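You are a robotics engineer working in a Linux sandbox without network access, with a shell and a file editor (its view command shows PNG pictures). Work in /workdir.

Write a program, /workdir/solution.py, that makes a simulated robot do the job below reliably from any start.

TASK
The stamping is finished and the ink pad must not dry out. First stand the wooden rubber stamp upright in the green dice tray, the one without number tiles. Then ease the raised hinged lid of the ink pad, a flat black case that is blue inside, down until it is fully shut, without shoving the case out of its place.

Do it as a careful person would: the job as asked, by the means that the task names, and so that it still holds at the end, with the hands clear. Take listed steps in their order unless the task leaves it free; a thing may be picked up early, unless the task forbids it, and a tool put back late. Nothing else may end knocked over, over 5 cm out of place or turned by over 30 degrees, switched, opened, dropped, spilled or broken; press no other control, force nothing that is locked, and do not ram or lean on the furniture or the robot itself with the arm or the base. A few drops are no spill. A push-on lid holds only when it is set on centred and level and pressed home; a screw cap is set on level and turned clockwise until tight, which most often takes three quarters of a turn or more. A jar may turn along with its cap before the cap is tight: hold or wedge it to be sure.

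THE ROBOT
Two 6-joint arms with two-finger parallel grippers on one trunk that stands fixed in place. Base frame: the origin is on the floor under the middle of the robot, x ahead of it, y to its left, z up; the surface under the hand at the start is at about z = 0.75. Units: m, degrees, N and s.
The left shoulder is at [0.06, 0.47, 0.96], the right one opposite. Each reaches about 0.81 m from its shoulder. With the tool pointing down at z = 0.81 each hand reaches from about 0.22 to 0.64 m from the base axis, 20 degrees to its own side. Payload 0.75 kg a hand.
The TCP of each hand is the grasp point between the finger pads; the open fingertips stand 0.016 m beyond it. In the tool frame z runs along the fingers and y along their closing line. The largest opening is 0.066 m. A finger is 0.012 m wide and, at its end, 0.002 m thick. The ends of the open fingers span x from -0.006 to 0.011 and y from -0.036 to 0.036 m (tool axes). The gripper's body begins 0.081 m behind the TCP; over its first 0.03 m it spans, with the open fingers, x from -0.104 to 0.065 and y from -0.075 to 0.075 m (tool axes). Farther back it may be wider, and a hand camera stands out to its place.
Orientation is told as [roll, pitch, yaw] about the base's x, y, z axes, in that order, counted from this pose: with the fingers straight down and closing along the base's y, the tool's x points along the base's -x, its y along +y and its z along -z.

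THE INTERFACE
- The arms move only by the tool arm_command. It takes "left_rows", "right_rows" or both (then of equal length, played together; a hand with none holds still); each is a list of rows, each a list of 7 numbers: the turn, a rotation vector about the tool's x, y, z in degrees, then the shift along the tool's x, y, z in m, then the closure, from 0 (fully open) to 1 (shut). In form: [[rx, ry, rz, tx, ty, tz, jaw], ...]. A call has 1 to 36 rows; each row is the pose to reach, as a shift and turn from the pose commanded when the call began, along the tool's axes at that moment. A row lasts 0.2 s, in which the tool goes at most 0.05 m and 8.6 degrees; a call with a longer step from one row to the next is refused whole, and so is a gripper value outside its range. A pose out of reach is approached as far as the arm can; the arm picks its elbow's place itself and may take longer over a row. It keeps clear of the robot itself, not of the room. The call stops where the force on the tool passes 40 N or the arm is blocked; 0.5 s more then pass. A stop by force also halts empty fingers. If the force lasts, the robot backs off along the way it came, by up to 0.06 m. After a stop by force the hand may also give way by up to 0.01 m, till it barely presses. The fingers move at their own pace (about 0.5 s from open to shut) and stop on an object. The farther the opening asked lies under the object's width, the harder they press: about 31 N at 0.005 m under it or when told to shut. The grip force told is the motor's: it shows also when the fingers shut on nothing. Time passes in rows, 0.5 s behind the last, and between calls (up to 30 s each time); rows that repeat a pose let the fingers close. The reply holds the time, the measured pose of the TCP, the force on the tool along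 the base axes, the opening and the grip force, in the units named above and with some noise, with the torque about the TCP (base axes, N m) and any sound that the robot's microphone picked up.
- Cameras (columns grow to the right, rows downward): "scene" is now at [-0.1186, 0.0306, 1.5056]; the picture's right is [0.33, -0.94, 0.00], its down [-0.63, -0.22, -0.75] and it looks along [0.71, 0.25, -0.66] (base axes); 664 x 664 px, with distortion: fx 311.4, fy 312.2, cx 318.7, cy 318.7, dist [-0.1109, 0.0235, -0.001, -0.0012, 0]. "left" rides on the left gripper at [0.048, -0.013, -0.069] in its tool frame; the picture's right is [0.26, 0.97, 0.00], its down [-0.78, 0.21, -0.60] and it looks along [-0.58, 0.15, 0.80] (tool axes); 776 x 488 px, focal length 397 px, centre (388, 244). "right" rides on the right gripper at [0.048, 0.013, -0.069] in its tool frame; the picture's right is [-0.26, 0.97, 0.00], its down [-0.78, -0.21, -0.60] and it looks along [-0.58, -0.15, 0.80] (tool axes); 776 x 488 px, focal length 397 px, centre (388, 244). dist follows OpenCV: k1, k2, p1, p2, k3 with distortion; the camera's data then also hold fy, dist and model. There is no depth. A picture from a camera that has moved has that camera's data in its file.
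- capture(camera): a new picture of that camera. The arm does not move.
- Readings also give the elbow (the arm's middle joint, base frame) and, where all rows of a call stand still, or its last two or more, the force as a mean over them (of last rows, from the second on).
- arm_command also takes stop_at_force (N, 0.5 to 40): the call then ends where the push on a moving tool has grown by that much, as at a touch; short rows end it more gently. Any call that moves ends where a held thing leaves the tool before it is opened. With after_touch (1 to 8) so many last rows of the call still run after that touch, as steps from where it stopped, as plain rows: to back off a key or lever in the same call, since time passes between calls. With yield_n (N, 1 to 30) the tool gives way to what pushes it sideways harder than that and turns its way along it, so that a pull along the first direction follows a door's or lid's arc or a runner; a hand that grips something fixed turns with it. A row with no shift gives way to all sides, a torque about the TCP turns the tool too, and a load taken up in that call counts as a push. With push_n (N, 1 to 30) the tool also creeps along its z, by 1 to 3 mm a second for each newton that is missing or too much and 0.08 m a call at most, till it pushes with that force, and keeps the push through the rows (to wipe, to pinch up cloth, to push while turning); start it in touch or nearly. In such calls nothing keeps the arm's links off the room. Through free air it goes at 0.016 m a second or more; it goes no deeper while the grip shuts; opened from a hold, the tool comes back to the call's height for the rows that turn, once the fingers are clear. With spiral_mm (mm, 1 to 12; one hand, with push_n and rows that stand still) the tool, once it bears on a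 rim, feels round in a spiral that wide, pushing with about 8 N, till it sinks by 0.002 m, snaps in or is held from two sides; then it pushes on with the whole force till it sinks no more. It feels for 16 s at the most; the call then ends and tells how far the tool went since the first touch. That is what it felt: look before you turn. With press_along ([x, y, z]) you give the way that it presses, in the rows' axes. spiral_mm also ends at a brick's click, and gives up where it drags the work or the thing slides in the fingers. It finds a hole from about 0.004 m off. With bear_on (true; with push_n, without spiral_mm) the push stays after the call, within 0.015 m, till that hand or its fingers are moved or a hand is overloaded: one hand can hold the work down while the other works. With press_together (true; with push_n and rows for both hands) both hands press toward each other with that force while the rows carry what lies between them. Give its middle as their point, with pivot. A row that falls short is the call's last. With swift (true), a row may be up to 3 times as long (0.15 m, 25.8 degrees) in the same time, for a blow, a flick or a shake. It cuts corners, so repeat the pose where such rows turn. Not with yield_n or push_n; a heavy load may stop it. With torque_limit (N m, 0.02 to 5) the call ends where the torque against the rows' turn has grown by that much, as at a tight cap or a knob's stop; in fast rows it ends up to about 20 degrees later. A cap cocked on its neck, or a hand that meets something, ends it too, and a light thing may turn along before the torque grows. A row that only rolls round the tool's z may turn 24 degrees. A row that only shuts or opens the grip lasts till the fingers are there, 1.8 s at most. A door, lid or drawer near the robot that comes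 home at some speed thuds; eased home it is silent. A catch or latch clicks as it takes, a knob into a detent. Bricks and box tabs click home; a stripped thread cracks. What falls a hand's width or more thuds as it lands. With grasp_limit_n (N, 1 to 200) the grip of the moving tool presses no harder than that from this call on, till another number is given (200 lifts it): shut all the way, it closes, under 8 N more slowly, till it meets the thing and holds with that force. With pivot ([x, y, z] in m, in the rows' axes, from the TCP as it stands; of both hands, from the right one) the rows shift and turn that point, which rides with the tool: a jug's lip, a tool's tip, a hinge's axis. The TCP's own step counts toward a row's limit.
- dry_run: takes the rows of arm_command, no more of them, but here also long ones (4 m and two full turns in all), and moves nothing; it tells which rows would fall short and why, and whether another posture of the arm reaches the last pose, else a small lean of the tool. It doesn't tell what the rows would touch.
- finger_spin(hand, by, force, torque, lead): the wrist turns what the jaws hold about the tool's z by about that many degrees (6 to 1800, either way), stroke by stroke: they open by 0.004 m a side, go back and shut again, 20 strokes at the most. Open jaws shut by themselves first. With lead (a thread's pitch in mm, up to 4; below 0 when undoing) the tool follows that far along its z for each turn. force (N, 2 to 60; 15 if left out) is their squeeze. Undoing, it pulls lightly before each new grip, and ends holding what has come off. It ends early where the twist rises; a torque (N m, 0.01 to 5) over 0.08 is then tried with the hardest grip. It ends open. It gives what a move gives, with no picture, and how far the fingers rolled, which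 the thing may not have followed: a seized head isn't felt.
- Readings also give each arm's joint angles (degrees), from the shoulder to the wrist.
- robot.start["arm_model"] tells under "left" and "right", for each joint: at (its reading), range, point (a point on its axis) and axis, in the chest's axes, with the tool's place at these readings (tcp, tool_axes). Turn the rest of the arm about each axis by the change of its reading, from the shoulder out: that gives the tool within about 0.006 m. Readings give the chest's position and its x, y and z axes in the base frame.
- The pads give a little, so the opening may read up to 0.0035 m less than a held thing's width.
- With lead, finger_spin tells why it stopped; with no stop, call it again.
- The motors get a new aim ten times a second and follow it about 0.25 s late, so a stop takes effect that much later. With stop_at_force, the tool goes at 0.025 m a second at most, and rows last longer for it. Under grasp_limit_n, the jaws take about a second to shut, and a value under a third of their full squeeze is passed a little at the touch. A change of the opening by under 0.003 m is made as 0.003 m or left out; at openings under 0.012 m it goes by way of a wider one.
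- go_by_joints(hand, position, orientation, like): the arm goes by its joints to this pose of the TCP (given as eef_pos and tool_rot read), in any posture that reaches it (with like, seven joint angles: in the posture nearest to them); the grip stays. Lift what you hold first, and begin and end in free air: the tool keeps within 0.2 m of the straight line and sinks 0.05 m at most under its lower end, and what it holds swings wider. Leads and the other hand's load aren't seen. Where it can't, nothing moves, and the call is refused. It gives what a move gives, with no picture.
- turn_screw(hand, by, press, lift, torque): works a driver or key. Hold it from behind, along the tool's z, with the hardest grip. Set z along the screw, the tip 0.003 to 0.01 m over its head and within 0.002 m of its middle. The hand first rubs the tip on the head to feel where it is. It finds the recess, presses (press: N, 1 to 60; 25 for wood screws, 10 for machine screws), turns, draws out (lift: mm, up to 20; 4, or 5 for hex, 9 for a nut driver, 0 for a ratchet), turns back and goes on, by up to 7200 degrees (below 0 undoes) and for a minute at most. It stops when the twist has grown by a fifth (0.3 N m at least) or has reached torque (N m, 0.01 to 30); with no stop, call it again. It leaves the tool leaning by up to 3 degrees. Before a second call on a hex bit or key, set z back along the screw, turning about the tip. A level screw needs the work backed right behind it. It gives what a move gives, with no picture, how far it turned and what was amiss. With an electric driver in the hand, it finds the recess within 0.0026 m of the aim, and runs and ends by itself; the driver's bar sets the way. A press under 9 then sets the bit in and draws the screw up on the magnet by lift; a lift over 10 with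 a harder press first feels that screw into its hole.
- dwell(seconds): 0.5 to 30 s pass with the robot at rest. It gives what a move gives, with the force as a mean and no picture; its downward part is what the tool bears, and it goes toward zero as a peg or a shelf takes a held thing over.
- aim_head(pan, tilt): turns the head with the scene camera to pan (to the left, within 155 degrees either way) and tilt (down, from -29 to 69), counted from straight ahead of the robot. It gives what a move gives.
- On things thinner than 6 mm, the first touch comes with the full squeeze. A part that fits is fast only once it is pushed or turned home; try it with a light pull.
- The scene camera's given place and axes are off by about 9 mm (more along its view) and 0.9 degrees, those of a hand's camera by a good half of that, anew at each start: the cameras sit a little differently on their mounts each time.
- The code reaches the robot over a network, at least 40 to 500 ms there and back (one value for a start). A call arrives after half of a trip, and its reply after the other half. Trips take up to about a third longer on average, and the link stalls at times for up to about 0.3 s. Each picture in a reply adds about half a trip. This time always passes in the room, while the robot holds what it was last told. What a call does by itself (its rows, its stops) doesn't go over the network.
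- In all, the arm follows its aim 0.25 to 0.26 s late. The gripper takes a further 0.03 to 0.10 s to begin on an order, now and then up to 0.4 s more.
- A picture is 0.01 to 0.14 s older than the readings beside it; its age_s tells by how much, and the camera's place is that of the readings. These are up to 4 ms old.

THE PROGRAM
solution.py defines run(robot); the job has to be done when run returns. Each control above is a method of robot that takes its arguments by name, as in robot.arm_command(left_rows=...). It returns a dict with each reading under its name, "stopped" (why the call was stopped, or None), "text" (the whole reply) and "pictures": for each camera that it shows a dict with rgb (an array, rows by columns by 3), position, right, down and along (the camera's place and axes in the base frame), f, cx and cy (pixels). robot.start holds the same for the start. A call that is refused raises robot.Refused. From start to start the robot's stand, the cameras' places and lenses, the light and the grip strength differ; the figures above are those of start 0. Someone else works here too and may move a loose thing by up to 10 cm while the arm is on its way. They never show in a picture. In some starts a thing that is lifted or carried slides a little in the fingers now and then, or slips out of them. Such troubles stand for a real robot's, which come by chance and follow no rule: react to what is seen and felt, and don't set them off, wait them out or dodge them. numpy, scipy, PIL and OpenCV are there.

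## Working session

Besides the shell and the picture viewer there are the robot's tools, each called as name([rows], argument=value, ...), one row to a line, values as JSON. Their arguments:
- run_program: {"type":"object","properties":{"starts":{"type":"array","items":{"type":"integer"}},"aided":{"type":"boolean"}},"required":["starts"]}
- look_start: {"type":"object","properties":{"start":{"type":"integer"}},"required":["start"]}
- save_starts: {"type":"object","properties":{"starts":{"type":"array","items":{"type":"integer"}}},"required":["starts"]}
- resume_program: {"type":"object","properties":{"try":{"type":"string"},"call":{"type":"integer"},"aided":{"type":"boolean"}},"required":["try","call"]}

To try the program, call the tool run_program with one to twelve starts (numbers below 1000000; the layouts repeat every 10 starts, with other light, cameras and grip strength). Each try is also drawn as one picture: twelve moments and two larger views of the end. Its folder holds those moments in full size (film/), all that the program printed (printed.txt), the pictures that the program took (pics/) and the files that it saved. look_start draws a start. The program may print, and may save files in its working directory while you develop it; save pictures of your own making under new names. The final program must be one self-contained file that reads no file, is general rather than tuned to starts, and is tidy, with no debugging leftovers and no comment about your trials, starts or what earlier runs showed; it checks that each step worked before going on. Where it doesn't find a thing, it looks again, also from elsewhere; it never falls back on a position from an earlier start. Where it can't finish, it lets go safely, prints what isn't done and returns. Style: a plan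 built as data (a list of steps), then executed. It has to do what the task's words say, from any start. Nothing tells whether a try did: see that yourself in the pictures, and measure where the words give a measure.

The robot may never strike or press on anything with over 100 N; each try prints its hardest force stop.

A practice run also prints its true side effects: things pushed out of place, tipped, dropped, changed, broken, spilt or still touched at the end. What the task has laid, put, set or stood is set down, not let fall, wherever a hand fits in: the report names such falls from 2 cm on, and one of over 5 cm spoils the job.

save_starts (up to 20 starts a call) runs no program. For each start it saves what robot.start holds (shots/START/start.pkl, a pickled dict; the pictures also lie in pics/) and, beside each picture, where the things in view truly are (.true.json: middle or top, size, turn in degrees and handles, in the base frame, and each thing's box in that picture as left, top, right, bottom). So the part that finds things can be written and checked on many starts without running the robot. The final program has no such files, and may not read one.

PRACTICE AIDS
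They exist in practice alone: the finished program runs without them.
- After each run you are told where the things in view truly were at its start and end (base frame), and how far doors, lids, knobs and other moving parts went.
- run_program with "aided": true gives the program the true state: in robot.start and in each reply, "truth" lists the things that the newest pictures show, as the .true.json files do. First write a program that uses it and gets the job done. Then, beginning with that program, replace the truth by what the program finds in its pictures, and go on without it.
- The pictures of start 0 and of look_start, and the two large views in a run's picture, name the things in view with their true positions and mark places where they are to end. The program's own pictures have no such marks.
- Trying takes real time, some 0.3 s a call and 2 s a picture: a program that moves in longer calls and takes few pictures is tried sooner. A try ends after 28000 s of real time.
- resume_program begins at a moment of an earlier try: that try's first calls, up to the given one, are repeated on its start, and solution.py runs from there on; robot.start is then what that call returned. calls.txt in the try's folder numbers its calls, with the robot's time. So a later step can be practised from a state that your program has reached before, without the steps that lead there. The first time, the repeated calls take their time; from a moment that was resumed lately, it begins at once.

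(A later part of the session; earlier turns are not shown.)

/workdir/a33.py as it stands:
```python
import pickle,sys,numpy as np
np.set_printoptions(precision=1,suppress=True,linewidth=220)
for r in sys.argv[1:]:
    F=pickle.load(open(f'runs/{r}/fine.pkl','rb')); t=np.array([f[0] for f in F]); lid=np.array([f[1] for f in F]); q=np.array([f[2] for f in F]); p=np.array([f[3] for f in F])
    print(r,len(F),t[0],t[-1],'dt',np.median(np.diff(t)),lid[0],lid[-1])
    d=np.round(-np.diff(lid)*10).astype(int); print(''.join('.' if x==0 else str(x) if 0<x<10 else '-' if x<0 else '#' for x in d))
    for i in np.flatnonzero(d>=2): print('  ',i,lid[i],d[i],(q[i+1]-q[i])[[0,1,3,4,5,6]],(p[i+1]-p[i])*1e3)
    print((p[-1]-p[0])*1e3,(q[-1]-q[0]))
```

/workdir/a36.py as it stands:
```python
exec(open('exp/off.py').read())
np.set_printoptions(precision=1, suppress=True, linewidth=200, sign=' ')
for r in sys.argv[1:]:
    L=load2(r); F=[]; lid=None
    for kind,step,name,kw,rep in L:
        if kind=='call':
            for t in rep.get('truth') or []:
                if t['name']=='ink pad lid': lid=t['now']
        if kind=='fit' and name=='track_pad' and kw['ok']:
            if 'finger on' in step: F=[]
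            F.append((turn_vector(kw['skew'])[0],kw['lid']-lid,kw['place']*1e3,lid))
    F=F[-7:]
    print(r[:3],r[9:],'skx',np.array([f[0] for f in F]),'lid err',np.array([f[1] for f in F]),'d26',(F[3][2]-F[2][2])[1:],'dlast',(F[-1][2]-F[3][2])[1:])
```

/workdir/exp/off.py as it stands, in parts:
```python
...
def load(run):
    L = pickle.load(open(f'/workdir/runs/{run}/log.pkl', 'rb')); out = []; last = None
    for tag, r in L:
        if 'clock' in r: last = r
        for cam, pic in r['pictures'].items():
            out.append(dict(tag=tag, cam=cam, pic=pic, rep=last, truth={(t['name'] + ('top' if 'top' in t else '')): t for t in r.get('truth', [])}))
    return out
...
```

run_program(starts=[65,68,31,70,71,72,73,74], aided=true)

```text
start 65: the program ran to its end; ended at 442 s after 273 calls; force stops 0; side effects: none; picture: runs/036_start65/film.png
truly, at the start (base frame, m): rubber stamp middle [0.32, -0.09, 0.801], turned 0.0 degrees; dice tray top [0.35, 0.12, 0.756], turned -2.0 degrees; ink pad lid middle [0.32, -0.036, 0.792], turned to 111.3 degrees (shut 0.0, open 150.0); dice tray middle [0.35, 0.12, 0.769], turned 0.0 degrees; ink pad middle [0.32, -0.09, 0.756], turned 0.0 degrees; dice tower middle [0.33, -0.56, 0.865], turned -90.0 degrees; blue die middle [0.611, 0.127, 0.759], turned -83.0 degrees; blue die middle [0.612, 0.108, 0.759], turned -86.0 degrees; pen cap middle [0.601, 0.224, 0.756], turned 77.0 degrees; folded card leaf middle [0.601, 0.253, 0.764], turned to 0.6 degrees (shut -50.0, open 120.0); folded card middle [0.608, 0.251, 0.75], turned -104.0 degrees; card box right tab middle [0.674, -0.156, 0.76], turned to 80.0 degrees (shut 90.0, open 95.0); black sketch pen middle [0.609, 0.281, 0.755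], turned 77.0 degrees; card box tongue middle [0.694, -0.136, 0.769], turned to -7.0 degrees (shut 0.0, open 95.0); card box flap middle [0.693, -0.135, 0.758], turned to 37.0 degrees (shut 0.0, open 90.0)
truly, at the end (base frame, m): rubber stamp middle [0.382, 0.129, 0.795], turned 8.0 degrees; dice tray top [0.35, 0.12, 0.756], turned -2.0 degrees; ink pad lid middle [0.32, -0.089, 0.764], turned to -0.0 degrees (shut 0.0, open 150.0); ink pad middle [0.32, -0.089, 0.756], turned 0.0 degrees; dice tray middle [0.35, 0.12, 0.769], turned 0.0 degrees; blue die middle [0.612, 0.108, 0.759], turned -86.0 degrees; blue die middle [0.611, 0.127, 0.759], turned -83.0 degrees; card box right tab middle [0.674, -0.156, 0.76], turned to 80.0 degrees (shut 90.0, open 95.0); card box tongue middle [0.694, -0.136, 0.769], turned to -7.0 degrees (shut 0.0, open 95.0)
truly, parts that move: ink pad lid turns from 0 (shut) to 150 (open) degrees: 111.3 at the start, -0 to 111.3 on the way, -0 at the end; folded card leaf turns from -50 (shut) to 120 (open) degrees: 0.6 at the start, 0.6 to 0.6 on the way, 0.6 at the end; card box right tab turns from 90 (shut) to 95 (open) degrees: 80 at the start, 80 to 80 on the way, 80 at the end; card box tongue turns from 0 (shut) to 95 (open) degrees: -7 at the start, -7 to -7 on the way, -7 at the end; card box flap turns from 0 (shut) to 90 (open) degrees: 37 at the start, 37 to 37 on the way, 37 at the end
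# heard ease the lid down thud 305.9
The stamp stands in the tray and the ink pad is shut.

start 68: the program ran to its end; ended at 498 s after 301 calls; force stops 0; side effects: none; picture: runs/036_start68/film.png
truly, at the start (base frame, m): rubber stamp middle [0.37, -0.04, 0.801], turned 0.0 degrees; dice tray top [0.4, 0.17, 0.756], turned -2.0 degrees; ink pad lid middle [0.37, 0.014, 0.792], turned to 111.3 degrees (shut 0.0, open 150.0); ink pad middle [0.37, -0.04, 0.756], turned 0.0 degrees; dice tray middle [0.4, 0.17, 0.769], turned 0.0 degrees; dice tower middle [0.38, -0.51, 0.865], turned -90.0 degrees; card box right tab middle [0.724, -0.106, 0.76], turned to 80.0 degrees (shut 90.0, open 95.0); card box tongue middle [0.744, -0.086, 0.769], turned to -7.0 degrees (shut 0.0, open 95.0); card box flap middle [0.743, -0.085, 0.758], turned to 37.0 degrees (shut 0.0, open 90.0); blue die middle [0.662, 0.158, 0.759], turned -86.0 degrees; blue die middle [0.661, 0.177, 0.759], turned -83.0 degrees; card box middle [0.774, -0.127, 0.76], turned -144.0 degrees; pen cap middle [0.651, 0.274, 0.756], turned 77.0 degrees
truly, at the end (base frame, m): rubber stamp middle [0.376, 0.154, 0.795], turned 8.0 degrees; dice tray top [0.4, 0.17, 0.756], turned -2.0 degrees; ink pad lid middle [0.37, -0.04, 0.764], turned to -0.0 degrees (shut 0.0, open 150.0); ink pad middle [0.37, -0.039, 0.756], turned 0.0 degrees; dice tray middle [0.4, 0.17, 0.769], turned 0.0 degrees; blue die middle [0.662, 0.158, 0.759], turned -86.0 degrees; blue die middle [0.661, 0.177, 0.759], turned -83.0 degrees; card box right tab middle [0.724, -0.106, 0.76], turned to 80.0 degrees (shut 90.0, open 95.0); card box tongue middle [0.744, -0.086, 0.769], turned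 to -7.0 degrees (shut 0.0, open 95.0); card box flap middle [0.743, -0.085, 0.758], turned to 37.0 degrees (shut 0.0, open 90.0)
truly, parts that move: ink pad lid turns from 0 (shut) to 150 (open) degrees: 111.3 at the start, 0 to 111.3 on the way, -0 at the end; card box right tab turns from 90 (shut) to 95 (open) degrees: 80 at the start, 80 to 80 on the way, 80 at the end; card box tongue turns from 0 (shut) to 95 (open) degrees: -7 at the start, -7 to -7 on the way, -7 at the end; card box flap turns from 0 (shut) to 90 (open) degrees: 37 at the start, 37 to 37 on the way, 37 at the end; folded card leaf turns from -50 (shut) to 120 (open) degrees: 0.6 at the start, 0.6 to 0.6 on the way, 0.6 at the end
The stamp stands in the tray and the ink pad is shut.

start 31: the program ran to its end; ended at 501 s after 357 calls; force stops 0; side effects: none; picture: runs/036_start31/film.png
truly, at the start (base frame, m): rubber stamp middle [0.32, -0.09, 0.801], turned 0.0 degrees; dice tray top [0.35, 0.12, 0.756], turned -2.0 degrees; ink pad lid middle [0.32, -0.036, 0.792], turned to 111.3 degrees (shut 0.0, open 150.0); dice tray middle [0.35, 0.12, 0.769], turned 0.0 degrees; ink pad middle [0.32, -0.09, 0.756], turned 0.0 degrees; blue die middle [0.611, 0.127, 0.759], turned -83.0 degrees; blue die middle [0.612, 0.108, 0.759], turned -86.0 degrees; pen cap middle [0.601, 0.224, 0.756], turned 77.0 degrees; folded card leaf middle [0.601, 0.253, 0.764], turned to 0.6 degrees (shut -50.0, open 120.0); folded card middle [0.608, 0.251, 0.75], turned -104.0 degrees; dice tower middle [0.33, -0.56, 0.865], turned -90.0 degrees; black sketch pen middle [0.609, 0.281, 0.755], turned 77.0 degrees; card box right tab middle [0.674, -0.156, 0.76], turned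 to 80.0 degrees (shut 90.0, open 95.0); card box tongue middle [0.694, -0.136, 0.769], turned to -7.0 degrees (shut 0.0, open 95.0); card box flap middle [0.693, -0.135, 0.758], turned to 37.0 degrees (shut 0.0, open 90.0)
truly, at the end (base frame, m): rubber stamp middle [0.381, 0.143, 0.795], turned 7.0 degrees; dice tray top [0.35, 0.12, 0.756], turned -2.0 degrees; ink pad lid middle [0.32, -0.089, 0.764], turned to -0.0 degrees (shut 0.0, open 150.0); ink pad middle [0.32, -0.088, 0.756], turned 0.0 degrees; dice tray middle [0.35, 0.12, 0.769], turned 0.0 degrees; blue die middle [0.612, 0.108, 0.759], turned -86.0 degrees; blue die middle [0.611, 0.127, 0.759], turned -83.0 degrees; card box right tab middle [0.674, -0.156, 0.76], turned to 80.0 degrees (shut 90.0, open 95.0); card box tongue middle [0.694, -0.136, 0.769], turned to -7.0 degrees (shut 0.0, open 95.0); card box flap middle [0.693, -0.135, 0.758], turned to 37.0 degrees (shut 0.0, open 90.0)
truly, parts that move: ink pad lid turns from 0 (shut) to 150 (open) degrees: 111.3 at the start, -0 to 111.3 on the way, -0 at the end; folded card leaf turns from -50 (shut) to 120 (open) degrees: 0.6 at the start, 0.6 to 0.6 on the way, 0.6 at the end; card box right tab turns from 90 (shut) to 95 (open) degrees: 80 at the start, 80 to 80 on the way, 80 at the end; card box tongue turns from 0 (shut) to 95 (open) degrees: -7 at the start, -7 to -7 on the way, -7 at the end; card box flap turns from 0 (shut) to 90 (open) degrees: 37 at the start, 37 to 37 on the way, 37 at the end
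The stamp stands in the tray and the ink pad is shut.

start 70: the program ran to its end; ended at 528 s after 294 calls; force stops 0; side effects: none; picture: runs/036_start70/film.png
truly, at the start (base frame, m): rubber stamp middle [0.37, -0.04, 0.801], turned 0.0 degrees; dice tray top [0.4, 0.17, 0.756], turned -2.0 degrees; ink pad lid middle [0.37, 0.014, 0.792], turned to 111.3 degrees (shut 0.0, open 150.0); dice tray middle [0.4, 0.17, 0.769], turned 0.0 degrees; ink pad middle [0.37, -0.04, 0.756], turned 0.0 degrees; blue die middle [0.662, 0.158, 0.759], turned -85.0 degrees; blue die middle [0.661, 0.177, 0.759], turned -82.0 degrees; pen cap middle [0.65, 0.274, 0.756], turned 77.0 degrees; folded card leaf middle [0.651, 0.303, 0.764], turned to 0.6 degrees (shut -50.0, open 120.0); folded card middle [0.658, 0.301, 0.75], turned -104.0 degrees; black sketch pen middle [0.659, 0.331, 0.755], turned 77.0 degrees; playing card middle [0.757, 0.166, 0.771], turned -83.0 degrees; playing card middle [0.756, 0.166, 0.77], turned -83.0 degrees; playing card middle [0.757, 0.166, 0.771], turned -83.0 degrees; playing card middle [0.756, 0.167, 0.765], turned -83.0 degrees; playing card middle [0.755, 0.167, 0.761], turned -83.0 degrees
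truly, at the end (base frame, m): rubber stamp middle [0.367, 0.152, 0.795], turned 6.0 degrees; dice tray top [0.4, 0.17, 0.756], turned -2.0 degrees; ink pad lid middle [0.371, -0.039, 0.764], turned to -0.0 degrees (shut 0.0, open 150.0); ink pad middle [0.371, -0.039, 0.756], turned 1.0 degrees; dice tray middle [0.4, 0.17, 0.769], turned 0.0 degrees; blue die middle [0.662, 0.158, 0.759], turned -85.0 degrees; blue die middle [0.661, 0.177, 0.759], turned -82.0 degrees; card box right tab middle [0.724, -0.106, 0.76], turned to 80.0 degrees (shut 90.0, open 95.0); card box tongue middle [0.744, -0.086, 0.769], turned to -7.0 degrees (shut 0.0, open 95.0); card box flap middle [0.743, -0.085, 0.758], turned to 37.0 degrees (shut 0.0, open 90.0)
truly, parts that move: ink pad lid turns from 0 (shut) to 150 (open) degrees: 111.3 at the start, 0 to 111.3 on the way, -0 at the end; folded card leaf turns from -50 (shut) to 120 (open) degrees: 0.6 at the start, 0.6 to 0.6 on the way, 0.6 at the end; card box right tab turns from 90 (shut) to 95 (open) degrees: 80 at the start, 80 to 80 on the way, 80 at the end; card box tongue turns from 0 (shut) to 95 (open) degrees: -7 at the start, -7 to -7 on the way, -7 at the end; card box flap turns from 0 (shut) to 90 (open) degrees: 37 at the start, 37 to 37 on the way, 37 at the end
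The stamp stands in the tray and the ink pad is shut.

start 71: the program ran to its end; ended at 432 s after 267 calls; force stops 0; side effects: none; picture: runs/036_start71/film.png
truly, at the start (base frame, m): rubber stamp middle [0.32, -0.09, 0.801], turned 0.0 degrees; dice tray top [0.35, 0.12, 0.756], turned -2.0 degrees; ink pad lid middle [0.32, -0.036, 0.792], turned to 111.3 degrees (shut 0.0, open 150.0); dice tray middle [0.35, 0.12, 0.769], turned 0.0 degrees; ink pad middle [0.32, -0.09, 0.756], turned 0.0 degrees; dice tower middle [0.33, -0.56, 0.865], turned -90.0 degrees; blue die middle [0.611, 0.127, 0.759], turned -83.0 degrees; blue die middle [0.612, 0.108, 0.759], turned -86.0 degrees; pen cap middle [0.601, 0.224, 0.756], turned 77.0 degrees; folded card leaf middle [0.601, 0.253, 0.764], turned to 0.6 degrees (shut -50.0, open 120.0); card box right tab middle [0.674, -0.156, 0.76], turned to 80.0 degrees (shut 90.0, open 95.0); folded card middle [0.608, 0.251, 0.75], turned -104.0 degrees; card box tongue middle [0.694, -0.136, 0.769], turned to -7.0 degrees (shut 0.0, open 95.0); card box flap middle [0.693, -0.135, 0.758], turned to 37.0 degrees (shut 0.0, open 90.0); black sketch pen middle [0.609, 0.281, 0.755], turned 77.0 degrees; card box middle [0.724, -0.177, 0.76], turned -144.0 degrees
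truly, at the end (base frame, m): rubber stamp middle [0.375, 0.133, 0.795], turned 8.0 degrees; dice tray top [0.35, 0.12, 0.756], turned -2.0 degrees; ink pad lid middle [0.32, -0.089, 0.764], turned to -0.0 degrees (shut 0.0, open 150.0); ink pad middle [0.32, -0.089, 0.756], turned 0.0 degrees; dice tray middle [0.35, 0.12, 0.769], turned 0.0 degrees; blue die middle [0.612, 0.108, 0.759], turned -86.0 degrees; blue die middle [0.611, 0.127, 0.759], turned -83.0 degrees; card box right tab middle [0.674, -0.156, 0.76], turned to 80.0 degrees (shut 90.0, open 95.0); card box tongue middle [0.694, -0.136, 0.769], turned to -7.0 degrees (shut 0.0, open 95.0); card box flap middle [0.693, -0.135, 0.758], turned to 37.0 degrees (shut 0.0, open 90.0)
truly, parts that move: ink pad lid turns from 0 (shut) to 150 (open) degrees: 111.3 at the start, -0 to 111.3 on the way, -0 at the end; folded card leaf turns from -50 (shut) to 120 (open) degrees: 0.6 at the start, 0.6 to 0.6 on the way, 0.6 at the end; card box right tab turns from 90 (shut) to 95 (open) degrees: 80 at the start, 80 to 80 on the way, 80 at the end; card box tongue turns from 0 (shut) to 95 (open) degrees: -7 at the start, -7 to -7 on the way, -7 at the end; card box flap turns from 0 (shut) to 90 (open) degrees: 37 at the start, 37 to 37 on the way, 37 at the end
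The stamp stands in the tray and the ink pad is shut.

start 72: the program ran to its end; ended at 487 s after 301 calls; force stops 0; side effects: none; picture: runs/036_start72/film.png
truly, at the start (base frame, m): rubber stamp middle [0.37, -0.14, 0.801], turned 0.0 degrees; dice tray top [0.4, 0.07, 0.756], turned -2.0 degrees; ink pad lid middle [0.37, -0.086, 0.792], turned to 111.3 degrees (shut 0.0, open 150.0); dice tray middle [0.4, 0.07, 0.769], turned 0.0 degrees; ink pad middle [0.37, -0.14, 0.756], turned 0.0 degrees; blue die middle [0.662, 0.058, 0.759], turned -85.0 degrees; blue die middle [0.661, 0.077, 0.759], turned -82.0 degrees; pen cap middle [0.65, 0.174, 0.756], turned 77.0 degrees; folded card leaf middle [0.651, 0.203, 0.764], turned to 0.6 degrees (shut -50.0, open 120.0); folded card middle [0.658, 0.201, 0.75], turned -104.0 degrees; black sketch pen middle [0.659, 0.231, 0.755], turned 77.0 degrees; dice tower middle [0.38, -0.61, 0.865], turned -90.0 degrees
truly, at the end (base frame, m): rubber stamp middle [0.422, 0.094, 0.795], turned 9.0 degrees; dice tray top [0.4, 0.07, 0.756], turned -2.0 degrees; ink pad lid middle [0.37, -0.139, 0.764], turned to -0.0 degrees (shut 0.0, open 150.0); ink pad middle [0.37, -0.139, 0.756], turned 0.0 degrees; dice tray middle [0.4, 0.07, 0.769], turned 0.0 degrees; blue die middle [0.662, 0.058, 0.759], turned -85.0 degrees; blue die middle [0.661, 0.077, 0.759], turned -82.0 degrees; card box right tab middle [0.724, -0.206, 0.76], turned to 80.0 degrees (shut 90.0, open 95.0); card box tongue middle [0.744, -0.186, 0.769], turned to -7.0 degrees (shut 0.0, open 95.0); card box flap middle [0.743, -0.185, 0.758], turned to 37.0 degrees (shut 0.0, open 90.0)
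truly, parts that move: ink pad lid turns from 0 (shut) to 150 (open) degrees: 111.3 at the start, 0 to 111.4 on the way, -0 at the end; folded card leaf turns from -50 (shut) to 120 (open) degrees: 0.6 at the start, 0.6 to 0.6 on the way, 0.6 at the end; card box right tab turns from 90 (shut) to 95 (open) degrees: 80 at the start, 80 to 80 on the way, 80 at the end; card box tongue turns from 0 (shut) to 95 (open) degrees: -7 at the start, -7 to -7 on the way, -7 at the end; card box flap turns from 0 (shut) to 90 (open) degrees: 37 at the start, 37 to 37 on the way, 37 at the end
The stamp stands in the tray and the ink pad is shut.

start 73: the program ran to its end; ended at 474 s after 296 calls; force stops 0; side effects: none; picture: runs/036_start73/film.png
truly, at the start (base frame, m): rubber stamp middle [0.37, -0.09, 0.801], turned 0.0 degrees; dice tray top [0.4, 0.12, 0.756], turned -2.0 degrees; ink pad lid middle [0.37, -0.036, 0.792], turned to 111.3 degrees (shut 0.0, open 150.0); dice tray middle [0.4, 0.12, 0.769], turned 0.0 degrees; dice tower middle [0.38, -0.56, 0.865], turned -90.0 degrees; ink pad middle [0.37, -0.09, 0.756], turned 0.0 degrees; card box right tab middle [0.724, -0.156, 0.76], turned to 80.0 degrees (shut 90.0, open 95.0); card box tongue middle [0.744, -0.136, 0.769], turned to -7.0 degrees (shut 0.0, open 95.0); card box flap middle [0.743, -0.135, 0.758], turned to 37.0 degrees (shut 0.0, open 90.0); card box middle [0.774, -0.177, 0.76], turned -144.0 degrees; blue die middle [0.662, 0.108, 0.759], turned -86.0 degrees; blue die middle [0.661, 0.127, 0.759], turned -83.0 degrees; pen cap middle [0.651, 0.224, 0.756], turned 77.0 degrees; coin middle [0.435, -0.672, 0.751], turned -10.0 degrees; folded card leaf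 middle [0.651, 0.253, 0.764], turned to 0.6 degrees (shut -50.0, open 120.0); folded card middle [0.658, 0.251, 0.75], turned -104.0 degrees
truly, at the end (base frame, m): rubber stamp middle [0.41, 0.12, 0.795], turned 9.0 degrees; dice tray top [0.4, 0.12, 0.756], turned -2.0 degrees; ink pad lid middle [0.37, -0.09, 0.764], turned to -0.0 degrees (shut 0.0, open 150.0); ink pad middle [0.37, -0.089, 0.756], turned 0.0 degrees; dice tray middle [0.4, 0.12, 0.769], turned 0.0 degrees; blue die middle [0.662, 0.108, 0.759], turned -86.0 degrees; blue die middle [0.661, 0.127, 0.759], turned -83.0 degrees; card box right tab middle [0.724, -0.156, 0.76], turned to 80.0 degrees (shut 90.0, open 95.0); card box tongue middle [0.744, -0.136, 0.769], turned to -7.0 degrees (shut 0.0, open 95.0); card box flap middle [0.743, -0.135, 0.758], turned to 37.0 degrees (shut 0.0, open 90.0); pen cap middle [0.651, 0.224, 0.756], turned 77.0 degrees
truly, parts that move: ink pad lid turns from 0 (shut) to 150 (open) degrees: 111.3 at the start, 0 to 111.4 on the way, -0 at the end; card box right tab turns from 90 (shut) to 95 (open) degrees: 80 at the start, 80 to 80 on the way, 80 at the end; card box tongue turns from 0 (shut) to 95 (open) degrees: -7 at the start, -7 to -7 on the way, -7 at the end; card box flap turns from 0 (shut) to 90 (open) degrees: 37 at the start, 37 to 37 on the way, 37 at the end; folded card leaf turns from -50 (shut) to 120 (open) degrees: 0.6 at the start, 0.6 to 0.6 on the way, 0.6 at the end
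The stamp stands in the tray and the ink pad is shut.

start 74: the program ran to its end; ended at 448 s after 287 calls; force stops 0; side effects: none; picture: runs/036_start74/film.png
truly, at the start (base frame, m): rubber stamp middle [0.37, -0.04, 0.801], turned 0.0 degrees; dice tray top [0.4, 0.17, 0.756], turned -2.0 degrees; ink pad lid middle [0.37, 0.014, 0.792], turned to 111.3 degrees (shut 0.0, open 150.0); dice tray middle [0.4, 0.17, 0.769], turned 0.0 degrees; ink pad middle [0.37, -0.04, 0.756], turned 0.0 degrees; blue die middle [0.661, 0.177, 0.759], turned -83.0 degrees; blue die middle [0.662, 0.158, 0.759], turned -86.0 degrees; pen cap middle [0.651, 0.274, 0.756], turned 77.0 degrees; folded card leaf middle [0.651, 0.303, 0.764], turned to 0.6 degrees (shut -50.0, open 120.0); folded card middle [0.658, 0.301, 0.75], turned -104.0 degrees; black sketch pen middle [0.659, 0.331, 0.755], turned 77.0 degrees; playing card middle [0.757, 0.166, 0.771], turned -83.0 degrees; playing card middle [0.756, 0.166, 0.77], turned -83.0 degrees; playing card middle [0.756, 0.166, 0.769], turned -83.0 degrees; playing card middle [0.756, 0.166, 0.766], turned -83.0 degrees; playing card middle [0.756, 0.166, 0.765], turned -83.0 degrees
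truly, at the end (base frame, m): rubber stamp middle [0.362, 0.153, 0.795], turned 6.0 degrees; dice tray top [0.4, 0.17, 0.756], turned -2.0 degrees; ink pad lid middle [0.37, -0.04, 0.764], turned to -0.0 degrees (shut 0.0, open 150.0); ink pad middle [0.37, -0.039, 0.756], turned 0.0 degrees; dice tray middle [0.4, 0.17, 0.769], turned 0.0 degrees; blue die middle [0.662, 0.158, 0.759], turned -86.0 degrees; blue die middle [0.661, 0.177, 0.759], turned -83.0 degrees; card box right tab middle [0.724, -0.106, 0.76], turned to 80.0 degrees (shut 90.0, open 95.0); card box tongue middle [0.744, -0.086, 0.769], turned to -7.0 degrees (shut 0.0, open 95.0); card box flap middle [0.743, -0.085, 0.758], turned to 37.0 degrees (shut 0.0, open 90.0); pen cap middle [0.651, 0.274, 0.756], turned 77.0 degrees
truly, parts that move: ink pad lid turns from 0 (shut) to 150 (open) degrees: 111.3 at the start, 0 to 111.4 on the way, -0 at the end; folded card leaf turns from -50 (shut) to 120 (open) degrees: 0.6 at the start, 0.6 to 0.6 on the way, 0.6 at the end; card box right tab turns from 90 (shut) to 95 (open) degrees: 80 at the start, 80 to 80 on the way, 80 at the end; card box tongue turns from 0 (shut) to 95 (open) degrees: -7 at the start, -7 to -7 on the way, -7 at the end; card box flap turns from 0 (shut) to 90 (open) degrees: 37 at the start, 37 to 37 on the way, 37 at the end
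The stamp stands in the tray and the ink pad is shut.
```

```bash
cd /workdir && python3 a31.py 036_start65; python3 a33.py 036_start{65,68,31,70,71,72,73,74}; python3 a36.py 036_start{65,68,31,70,71,72,73,74}
```

```text
116 185 4 (54.3,28.9) 32.6 [-0.09] [  46.1   25.5  111.3   36.    31.6   13.3] [-1.89 -1.81 -3.89] 
117 187 4 (56.8,27.4) 29.7 [-0.09] [-0.2  0.1 -0.1  0.3  0.3 -0.3] [-2.69 -1.11 -3.39] 
118 188 4 (58.5,26.2) 27.7 [-0.09] [ 0.   0.   0.1  0.  -0.3  0. ] [-3.29 -1.11 -3.09] 
119 190 4 (61.7,24.9) 24.8 [-0.09] [ 0.1  0.   0.  -0.9  0.   1. ] [-2.99  0.09 -2.69] 
   fit lid 24.3 [-1.76  3.18 -0.7 ]
122 195 20 (65.7,17.4) 19.7 [-0.09] [-0.1  1.   0.2  1.7 -0.6 -2.3] [-3.67 -1.97 -4.6 ] 
   fit lid 18.8 [ 0.93  0.73 -0.76]
125 201 25 (67.5,16.6) 18.0 [-0.09] [-0.1  0.2  0.2  0.2 -0.1 -0.3] [-3.14 -1.68 -4.4 ] 
126 207 25 (67.5,15.6) 17.4 [-0.09] [ 0.   0.1  0.2  0.3 -0.3 -0.3] [-3.03 -2.02 -4.84] 
127 212 25 (68.1,14.0) 16.0 [-0.09] [ 0.   0.2  0.   0.3 -0.1 -0.4] [-2.89 -2.04 -4.65] 
128 218 25 (68.1,12.6) 14.6 [-0.089] [-0.3  0.2  0.2  1.1 -0.2 -1.5] [-3.44 -2.41 -4.62] 
   fit lid 13.3 [ 0.71  0.77  0.05]
131 224 25 (69.9,11.0) 13.1 [-0.089] [ 0.   0.2  0.   0.1  0.  -0.2] [-2.86 -2.11 -4.12] 
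132 229 25 (71.0,9.5) 11.4 [-0.089] [-0.1  0.1  0.1  0.2  0.  -0.3] [-2.01 -1.59 -3.67] 
   fit lid 10.2 [ 0.12  0.14  0.07]
135 235 25 (71.3,8.8) 10.7 [-0.089] [-0.1  0.1  0.   0.1  0.  -0.3] [-2.23 -1.92 -3.97] 
136 241 25 (71.6,8.0) 9.9 [-0.089] [ 0.   0.2  0.1  0.3 -0.1 -0.3] [-1.93 -1.9  -4.07] 
137 246 25 (72.0,6.7) 9.1 [-0.089] [-0.1  0.1  0.   0.2 -0.1 -0.3] [-1.75 -1.86 -3.66] 
138 252 25 (72.9,5.1) 7.9 [-0.089] [-0.1  0.2  0.   0.1  0.  -0.1] [-1.86 -1.45 -2.89] 
139 258 25 (73.0,4.6) 7.5 [-0.089] [ 0.   0.1  0.   0.1 -0.1 -0.1] [-1.98 -1.56 -3.11] 
140 263 25 (73.1,4.1) 7.0 [-0.089] [ 0.   0.1  0.   0.2 -0.1 -0.3] [-1.93 -1.67 -3.33] 
141 269 25 (73.7,3.6) 6.0 [-0.089] [-0.1  0.   0.1  0.1  0.  -0.3] [-2.17 -1.29 -3.54] 
142 275 25 (73.7,2.7) 5.4 [-0.089] [-0.1  0.2 -0.1  0.  -0.1  0. ] [-2.49 -1.4  -3.38] 
143 280 25 (73.7,2.2) 4.9 [-0.089] [ 0.   0.   0.   0.2 -0.1 -0.1] [-2.73 -1.56 -3.6 ] 
144 286 25 (73.5,1.9) 4.3 [-0.089] [ 0.   0.1  0.   0.3 -0.1 -0.5] [-2.96 -1.97 -3.98] 
166 413 25 (75.9,-3.5) -0.0 [-0.089] [-0.1  0.7  0.1  0.  -0.2 -0.1] [-2.44  0.24  1.13] 
167 419 25 (75.9,-3.8) -0.0 [-0.089] [ 0.   0.   0.1  0.2  0.   0. ] [-2.    0.15  1.04] 
168 423 19 (82.0,-3.9) -0.0 [-0.089] [-0.7 -0.4  0.8  0.3  0.  -1.3] [ 0.62 -0.05 10.11] 
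169 426 11 (91.2,12.1) -0.0 [-0.089] [-1.2 -3.   1.4 -1.5  1.6  0.7] [-0.51  0.08  9.68] 
170 428 10 (100.7,27.0) -0.0 [-0.089] [-1.  -3.2  1.7 -1.2  1.4  0.4] [-0.   -0.98  8.86] 
171 430 4 (115.4,20.2) -0.0 [-0.089] [ 0.  -0.2  0.2  0.   0.   0. ] [ 0.4  -0.48  8.56] 
036_start65 22 285.8 407.4 dt 1.599999999999966 4.3 -0.0
34443332322222211....
   0 4.3 3 [0.  0.1 0.1 0.  0.  0. ] [ 0.  -0.2 -0.3]
   1 4.0 4 [0. 0. 0. 0. 0. 0.] [ 0.  -0.1 -0.4]
   2 3.6 4 [0. 0. 0. 0. 0. 0.] [ 0.  -0.2 -0.2]
   3 3.2 4 [ 0.   0.   0.   0.   0.  -0.1] [ 0.  -0.1 -0.2]
   4 2.8 3 [ 0.   0.   0.   0.1 -0.1  0. ] [ 0.1 -0.2 -0.1]
   5 2.5 3 [-0.1  0.1  0.   0.   0.   0. ] [ 0.  -0.1 -0.2]
   6 2.2 3 [0.  0.  0.1 0.  0.  0. ] [ 0.  -0.1 -0.2]
   7 1.9 2 [0. 0. 0. 0. 0. 0.] [ 0.  -0.2 -0.2]
   8 1.7 3 [0. 0. 0. 0. 0. 0.] [ 0.  -0.1 -0.1]
   9 1.4 2 [0. 0. 0. 0. 0. 0.] [ 0.  -0.1 -0.2]
   10 1.2 2 [0.  0.1 0.  0.  0.  0. ] [ 0.1 -0.1 -0.1]
   11 1.0 2 [0. 0. 0. 0. 0. 0.] [-0.1  0.  -0.3]
   12 0.8 2 [0. 0. 0. 0. 0. 0.] [ 0.   0.  -0.1]
   13 0.6 2 [0. 0. 0. 0. 0. 0.] [ 0.  -0.1 -0.2]
   14 0.4 2 [ 0.   0.   0.   0.  -0.1  0. ] [ 0.   0.  -0.1]
[-0.5 -2.3 -5.4] [-0.1  0.7  0.   0.1  0.1 -0.1 -0.1]
036_start68 40 314.7 436.3 dt 1.6999999999999886 4.1 -0.0
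43322212111111111111.111.1.11.1.1.1.1..
   0 4.1 4 [0.  0.  0.1 0.  0.  0. ] [ 0.  -0.1 -0.3]
   1 3.7 3 [0. 0. 0. 0. 0. 0.] [-0.1 -0.1 -0.2]
   2 3.4 3 [ 0.   0.   0.   0.  -0.1  0. ] [ 0.2 -0.3 -0.2]
   3 3.1 2 [-0.1  0.1  0.   0.   0.   0. ] [ 0.  -0.1 -0.2]
   4 2.9 2 [0.  0.  0.  0.1 0.  0. ] [-0.1  0.  -0.2]
   5 2.7 2 [0. 0. 0. 0. 0. 0.] [ 0.  -0.1 -0.1]
   7 2.4 2 [0. 0. 0. 0. 0. 0.] [ 0.   0.  -0.1]
[-0.6 -1.3 -4.5] [ 0.   0.4  0.   0.1  0.1 -0.2 -0.1]
036_start31 80 286.9 409.4 dt 1.599999999999966 5.4 1.6
.1..11.11.11.11.11.11.1.11.1.11.1.1.1.1.1.1..1111.11.1.1.1..1...1...1....1.....
[-0.5 -0.5 -3.9] [ 0.   0.6  0.  -0.1  0.2 -0.2 -0.1]
036_start70 29 331.1 452.8 dt 1.6999999999999886 3.5 -0.0
34322221112111111.1111.11...
   0 3.5 3 [0. 0. 0. 0. 0. 0.] [ 0.  -0.2 -0.3]
   1 3.2 4 [ 0.   0.1  0.   0.   0.  -0.1] [-0.1 -0.1 -0.2]
   2 2.8 3 [0. 0. 0. 0. 0. 0.] [ 0.2 -0.2 -0.1]
   3 2.5 2 [0.  0.  0.1 0.  0.  0. ] [ 0.  -0.2 -0.1]
   4 2.3 2 [0. 0. 0. 0. 0. 0.] [ 0.   0.  -0.2]
   5 2.1 2 [0.  0.  0.  0.1 0.  0. ] [ 0.  -0.1 -0.2]
   6 1.9 2 [ 0.   0.   0.   0.  -0.1  0. ] [ 0.   0.  -0.4]
   10 1.4 2 [0. 0. 0. 0. 0. 0.] [-0.1  0.  -0.1]
[-0.6 -1.4 -4.6] [ 0.   0.5  0.   0.1  0.2 -0.2 -0.2]
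036_start71 22 275.0 396.5 dt 1.599999999999966 2.4 -0.0
1.1.133323212.1.1....
   5 2.1 3 [0.  0.  0.1 0.  0.  0. ] [-0.1 -0.1 -0.2]
   6 1.8 3 [0. 0. 0. 0. 0. 0.] [-0.1 -0.1 -0.2]
   7 1.5 3 [0. 0. 0. 0. 0. 0.] [-0.1 -0.1 -0.3]
   8 1.2 2 [0. 0. 0. 0. 0. 0.] [-0.1  0.  -0.1]
   9 1.0 3 [0. 0. 0. 0. 0. 0.] [-0.1 -0.1 -0.2]
   10 0.7 2 [0.  0.1 0.  0.  0.  0. ] [-0.1 -0.1 -0.1]
   12 0.4 2 [ 0.   0.   0.   0.  -0.1  0. ] [ 0.2 -0.1  0. ]
[-0.7 -1.3 -4.6] [ 0.   0.6  0.   0.   0.1 -0.2  0. ]
036_start72 46 279.3 400.9 dt 1.6000000000000227 4.6 -0.0
342322221211211111.111.111.1.1.1.1.1.1..1.1..
   0 4.6 3 [0.  0.1 0.  0.  0.  0. ] [-0.1 -0.2 -0.2]
   1 4.3 4 [0. 0. 0. 0. 0. 0.] [ 0.  -0.1 -0.2]
   2 3.9 2 [ 0.   0.   0.   0.  -0.1  0. ] [-0.3  0.  -0.1]
   3 3.7 3 [0. 0. 0. 0. 0. 0.] [ 0.  -0.1 -0.2]
   4 3.4 2 [0. 0. 0. 0. 0. 0.] [-0.1 -0.1 -0.1]
   5 3.2 2 [0.  0.  0.1 0.  0.  0. ] [ 0.  -0.1 -0.2]
   6 3.0 2 [0.  0.1 0.  0.  0.  0. ] [ 0.1 -0.1  0. ]
   7 2.8 2 [0. 0. 0. 0. 0. 0.] [ 0.  -0.1 -0.1]
   9 2.5 2 [ 0.   0.   0.   0.   0.  -0.1] [-0.1  0.  -0.1]
   12 2.1 2 [0. 0. 0. 0. 0. 0.] [ 0.  -0.1 -0.1]
[-0.9 -1.4 -3.8] [-0.1  0.5  0.   0.1  0.1 -0.2 -0.1]
036_start73 47 292.2 413.8 dt 1.6000000000000227 4.9 -0.0
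4332222212112111111111.111.11.11.1.1.1.1.1.1..
   0 4.9 4 [0. 0. 0. 0. 0. 0.] [-0.2 -0.1 -0.3]
   1 4.5 3 [0.  0.  0.1 0.  0.  0. ] [-0.1  0.  -0.3]
   2 4.2 3 [ 0.   0.1  0.   0.  -0.1  0. ] [-0.1 -0.1 -0.3]
   3 3.9 2 [ 0.   0.   0.   0.   0.  -0.1] [ 0.  -0.1 -0.1]
   4 3.7 2 [0. 0. 0. 0. 0. 0.] [-0.3 -0.1 -0.2]
   5 3.5 2 [0. 0. 0. 0. 0. 0.] [ 0.  -0.1 -0.2]
   6 3.3 2 [0. 0. 0. 0. 0. 0.] [ 0.   0.  -0.1]
   7 3.1 2 [0. 0. 0. 0. 0. 0.] [-0.1 -0.1 -0.2]
   9 2.8 2 [-0.1  0.   0.   0.   0.   0. ] [ 0.   0.  -0.1]
   12 2.4 2 [ 0.   0.   0.   0.  -0.1  0. ] [ 0.   0.  -0.1]
[-1.2 -1.5 -4.8] [-0.1  0.5  0.   0.1  0.1 -0.2 -0.2]
036_start74 34 280.9 402.4 dt 1.599999999999966 3.5 -0.0
21121121111112212111111111.111...
   0 3.5 2 [0.  0.  0.  0.1 0.  0. ] [ 0.   0.  -0.2]
   3 3.1 2 [0.  0.1 0.  0.  0.  0. ] [ 0.   0.  -0.1]
   6 2.7 2 [0. 0. 0. 0. 0. 0.] [-0.2 -0.1 -0.3]
   13 1.9 2 [ 0.   0.   0.   0.  -0.1  0. ] [ 0.   0.  -0.1]
   14 1.7 2 [0. 0. 0. 0. 0. 0.] [-0.1 -0.1 -0.2]
   16 1.4 2 [0. 0. 0. 0. 0. 0.] [ 0.   0.  -0.1]
[-0.8 -1.2 -4.5] [ 0.   0.5  0.   0.   0.2 -0.2 -0.1]
036 65 skx [ 3.9  3.9  3.8  3.8  3.1  2.9  2.7] lid err [ 0.1 -0.5 -2.1 -0.5 -0.9 -1.2 -1.2] d26 [ 3.2 -0.7] dlast [ 1.6 -0.6]
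036 68 skx [ 1.5  2.   2.4  2.5  2.5  2.3  2.1] lid err [-0.5 -0.8 -2.2 -0.1 -0.4 -1.3 -1.4] d26 [ 1.1 -1.9] dlast [ 1.2 -0.7]
036 31 skx [ 3.7  3.9  4.   4.1  4.5  4.3  4.2] lid err [-0.1 -0.9 -2.7 -1.2 -1.6 -1.3 -2.7] d26 [ 2.4  0.3] dlast [ 1.1  0.2]
036 70 skx [ 0.1  0.   0.2  0.3  0.4  0.4  0.4] lid err [-0.5 -0.7 -1.9 -1.2 -1.1 -0.9 -0.8] d26 [ 0.4 -2.2] dlast [ 0.9  0.1]
036 71 skx [ 3.8  3.6  3.7  3.2  2.7  2.6  2.6] lid err [-0.1 -0.6 -2.4 -1.5 -1.2 -1.4 -1. ] d26 [ 2.1 -0.3] dlast [ 1.5  0.2]
036 72 skx [-0.1  0.   0.5  0.5  0.2  0.3  0.2] lid err [-0.4 -0.8 -1.9 -0.6 -0.6 -0.8 -1.3] d26 [ 0.2 -1.3] dlast [ 0.5 -0.3]
036 73 skx [ 2.1  2.   2.3  2.8  2.8  2.6  2.6] lid err [-0.1 -0.5 -2.  -1.6 -1.2 -0.9 -1.6] d26 [ 1.6 -0.7] dlast [ 0.4  0.1]
036 74 skx [-1.7 -1.4 -1.  -0.6 -0.4 -0.5 -0.6] lid err [-0.1 -0.6 -1.9 -0.8 -1.1 -1.1 -1.4] d26 [ 0.3 -2.1] dlast [ 0.5  0. ]
```

```bash
cd /workdir; cat > a40.py <<'EOF'
import pickle,glob,sys
for f in sorted(glob.glob('runs/*/log2.pkl')):
    L=pickle.load(open(f,'rb')); prev=None
    for i,(kind,step,name,kw,rep) in enumerate(L):
        if kind!='call' or 'clock' not in rep: continue
        lid=[t['now'] for t in rep.get('truth') or [] if t['name']=='ink pad lid']
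        lid=lid[0] if lid else None
        if rep.get('heard'): print(f[5:-9],i,step[:12],name,rep['heard'],prev,(rep['clock'],lid))
        prev=(rep['clock'],lid)
EOF
python3 a40.py; python3 - <<'EOF'
import pickle
L=pickle.load(open('/workdir/runs/036_start65/log2.pkl','rb'))
for e in L:
    if e[0]=='call' and e[4].get('heard'): print(e[4]['text'][:1500])
EOF
```

```text
008_start0 192 ease the lid arm_command thud (340.0, 3.8) (345.8, -0.0)
011_start11 121 ease the lid arm_command thud (204.3, 5.2) (210.4, -0.0)
011_start20 122 ease the lid arm_command thud (203.3, 5.4) (209.3, -0.0)
011_start23 122 ease the lid arm_command thud (211.2, 4.8) (219.0, -0.0)
014_start11 127 ease the lid arm_command thud (217.4, 2.3) (220.7, -0.0)
014_start20 128 ease the lid arm_command thud (219.2, 5.2) (221.6, -0.0)
014_start21 129 ease the lid arm_command thud (219.4, 4.3) (222.4, -0.0)
014_start22 127 ease the lid arm_command thud (229.4, 5.3) (232.7, -0.0)
014_start23 131 ease the lid arm_command thud (229.7, 6.3) (231.9, -0.0)
014_start24 128 ease the lid arm_command thud (225.0, 6.4) (227.7, -0.0)
014_start25 124 ease the lid arm_command thud (246.1, 5.3) (249.6, -0.0)
014_start26 127 ease the lid arm_command thud (220.4, 6.4) (222.8, -0.0)
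015_start23 120 ease the lid arm_command thud (201.0, 8.4) (209.0, 0.2)
015_start29 122 ease the lid arm_command thud (227.4, 6.8) (235.5, 0.1)
016_start23 120 ease the lid arm_command thud (202.6, 5.5) (204.4, -0.0)
016_start23 128 ease the lid arm_command thud (225.5, 3.6) (227.5, -0.0)
016_start23 144 ease the lid arm_command thud (267.7, 3.1) (271.7, -0.0)
016_start23 159 ease the lid arm_command thud (309.5, 8.4) (316.0, -0.0)
016_start27 123 ease the lid arm_command thud (205.6, 8.2) (207.3, -0.0)
016_start27 131 ease the lid arm_command thud (226.3, 5.9) (228.7, -0.0)
016_start27 139 ease the lid arm_command thud (248.2, 2.7) (251.0, -0.0)
016_start29 120 ease the lid arm_command thud (223.5, 6.9) (225.5, -0.0)
016_start29 128 ease the lid arm_command thud (247.5, 6.1) (250.0, -0.0)
016_start29 136 ease the lid arm_command thud (270.8, 4.6) (273.7, -0.0)
016_start29 159 ease the lid arm_command thud (338.9, 8.3) (345.7, -0.0)
016_start29 168 ease the lid arm_command thud (371.2, 10.1) (378.5, -0.0)
016_start29 192 ease the lid arm_command thud (442.3, 8.0) (449.2, -0.0)
016_start29 208 ease the lid arm_command thud (493.2, 8.3) (500.2, -0.0)
016_start29 217 ease the lid arm_command thud (525.8, 11.7) (533.0, -0.0)
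016_start29 233 ease the lid arm_command thud (572.0, 11.9) (579.6, -0.0)
016_start29 249 ease the lid arm_command thud (622.2, 11.0) (630.3, -0.0)
019_start23 145 ease the lid arm_command thud (290.6, 1.3) (294.2, -0.0)
019_start29 138 ease the lid arm_command thud (290.6, 2.1) (294.4, -0.0)
019_start30 132 ease the lid arm_command thud (241.9, 2.1) (245.6, -0.0)
023_start31 139 ease the lid arm_command thud (291.7, 2.4) (297.3, -0.0)
024_start31 143 ease the lid arm_command thud (277.6, 3.8) (281.2, -0.0)
024_start34 147 ease the lid arm_command thud (309.1, 1.5) (312.8, -0.0)
024_start35 163 ease the lid arm_command thud (387.8, 1.8) (391.5, -0.0)
024_start37 146 ease the lid arm_command thud (303.7, 1.5) (307.3, -0.0)
024_start39 143 ease the lid arm_command thud (323.5, 1.6) (327.4, -0.0)
024_start40 152 ease the lid arm_command thud (322.8, 2.3) (326.5, -0.0)
024_start41 148 ease the lid arm_command thud (348.7, 1.7) (352.6, -0.0)
024_start42 145 ease the lid arm_command thud (295.9, 1.8) (299.5, -0.0)
024_start43 149 ease the lid arm_command thud (296.3, 0.8) (299.8, -0.0)
024_start44 160 ease the lid arm_command thud (419.6, 2.7) (423.6, -0.0)
027_start54 270 ease the lid arm_command thud (598.3, 4.6) (603.9, -0.0)
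030_start100 150 ease the lid arm_command thud (313.3, None) (318.9, None)
033_start100 602 ease the lid arm_command thud (612.1, 0.6) (616.9, -0.0)
033_start101 491 ease the lid arm_command thud (629.7, 0.8) (634.9, -0.0)
033_start102 531 ease the lid arm_command thud (641.2, 0.4) (646.3, -0.0)
036_start65 157 ease the lid dwell thud (304.3, 0.8) (305.9, 0.6)
clock: 305.9
left_eef_pos: [0.2987, 0.3992, 1.0797]
left_tool_rot: [-0.7, -0.1, 0.2]
left_wrist_force: [0.2, 1.2, -0.7]
left_mean force: [0.04, -0.05, 0.22]
left_wrist_torque: [-0.04, -0.02, 0.02]
left_gripper_width: 0.066
left_gripper_force: 0.0
left_joint angles: [16.0, -20.9, 0.0, 107.5, 0.6, 93.2, 16.2]
left_elbow: [0.0111, 0.4841, 1.2621]
right_eef_pos: [0.3232, -0.118, 0.7766]
right_tool_rot: [24.1, 1.2, 4.1]
right_wrist_force: [-1.5, -1.3, 4.3]
right_mean force: [-1.37, -0.99, 3.59]
right_wrist_torque: [-0.03, 0.1, 0.01]
right_gripper_width: 0.0341
right_gripper_force: 0.1
right_joint angles: [44.8, 29.0, 0.0, 112.5, 41.0, 29.5, 6.3]
right_elbow: [0.2, -0.3309, 1.1939]
chest position: [0.0001, -0.0001, 0.9599]
chest axes: [[1.0, 0.0, 0.0], [0.0, 1.0, 0.0], [0.0, 0.0, 1.0]]
head pan, tilt: [0.1, 55.0]
heard: thud
```

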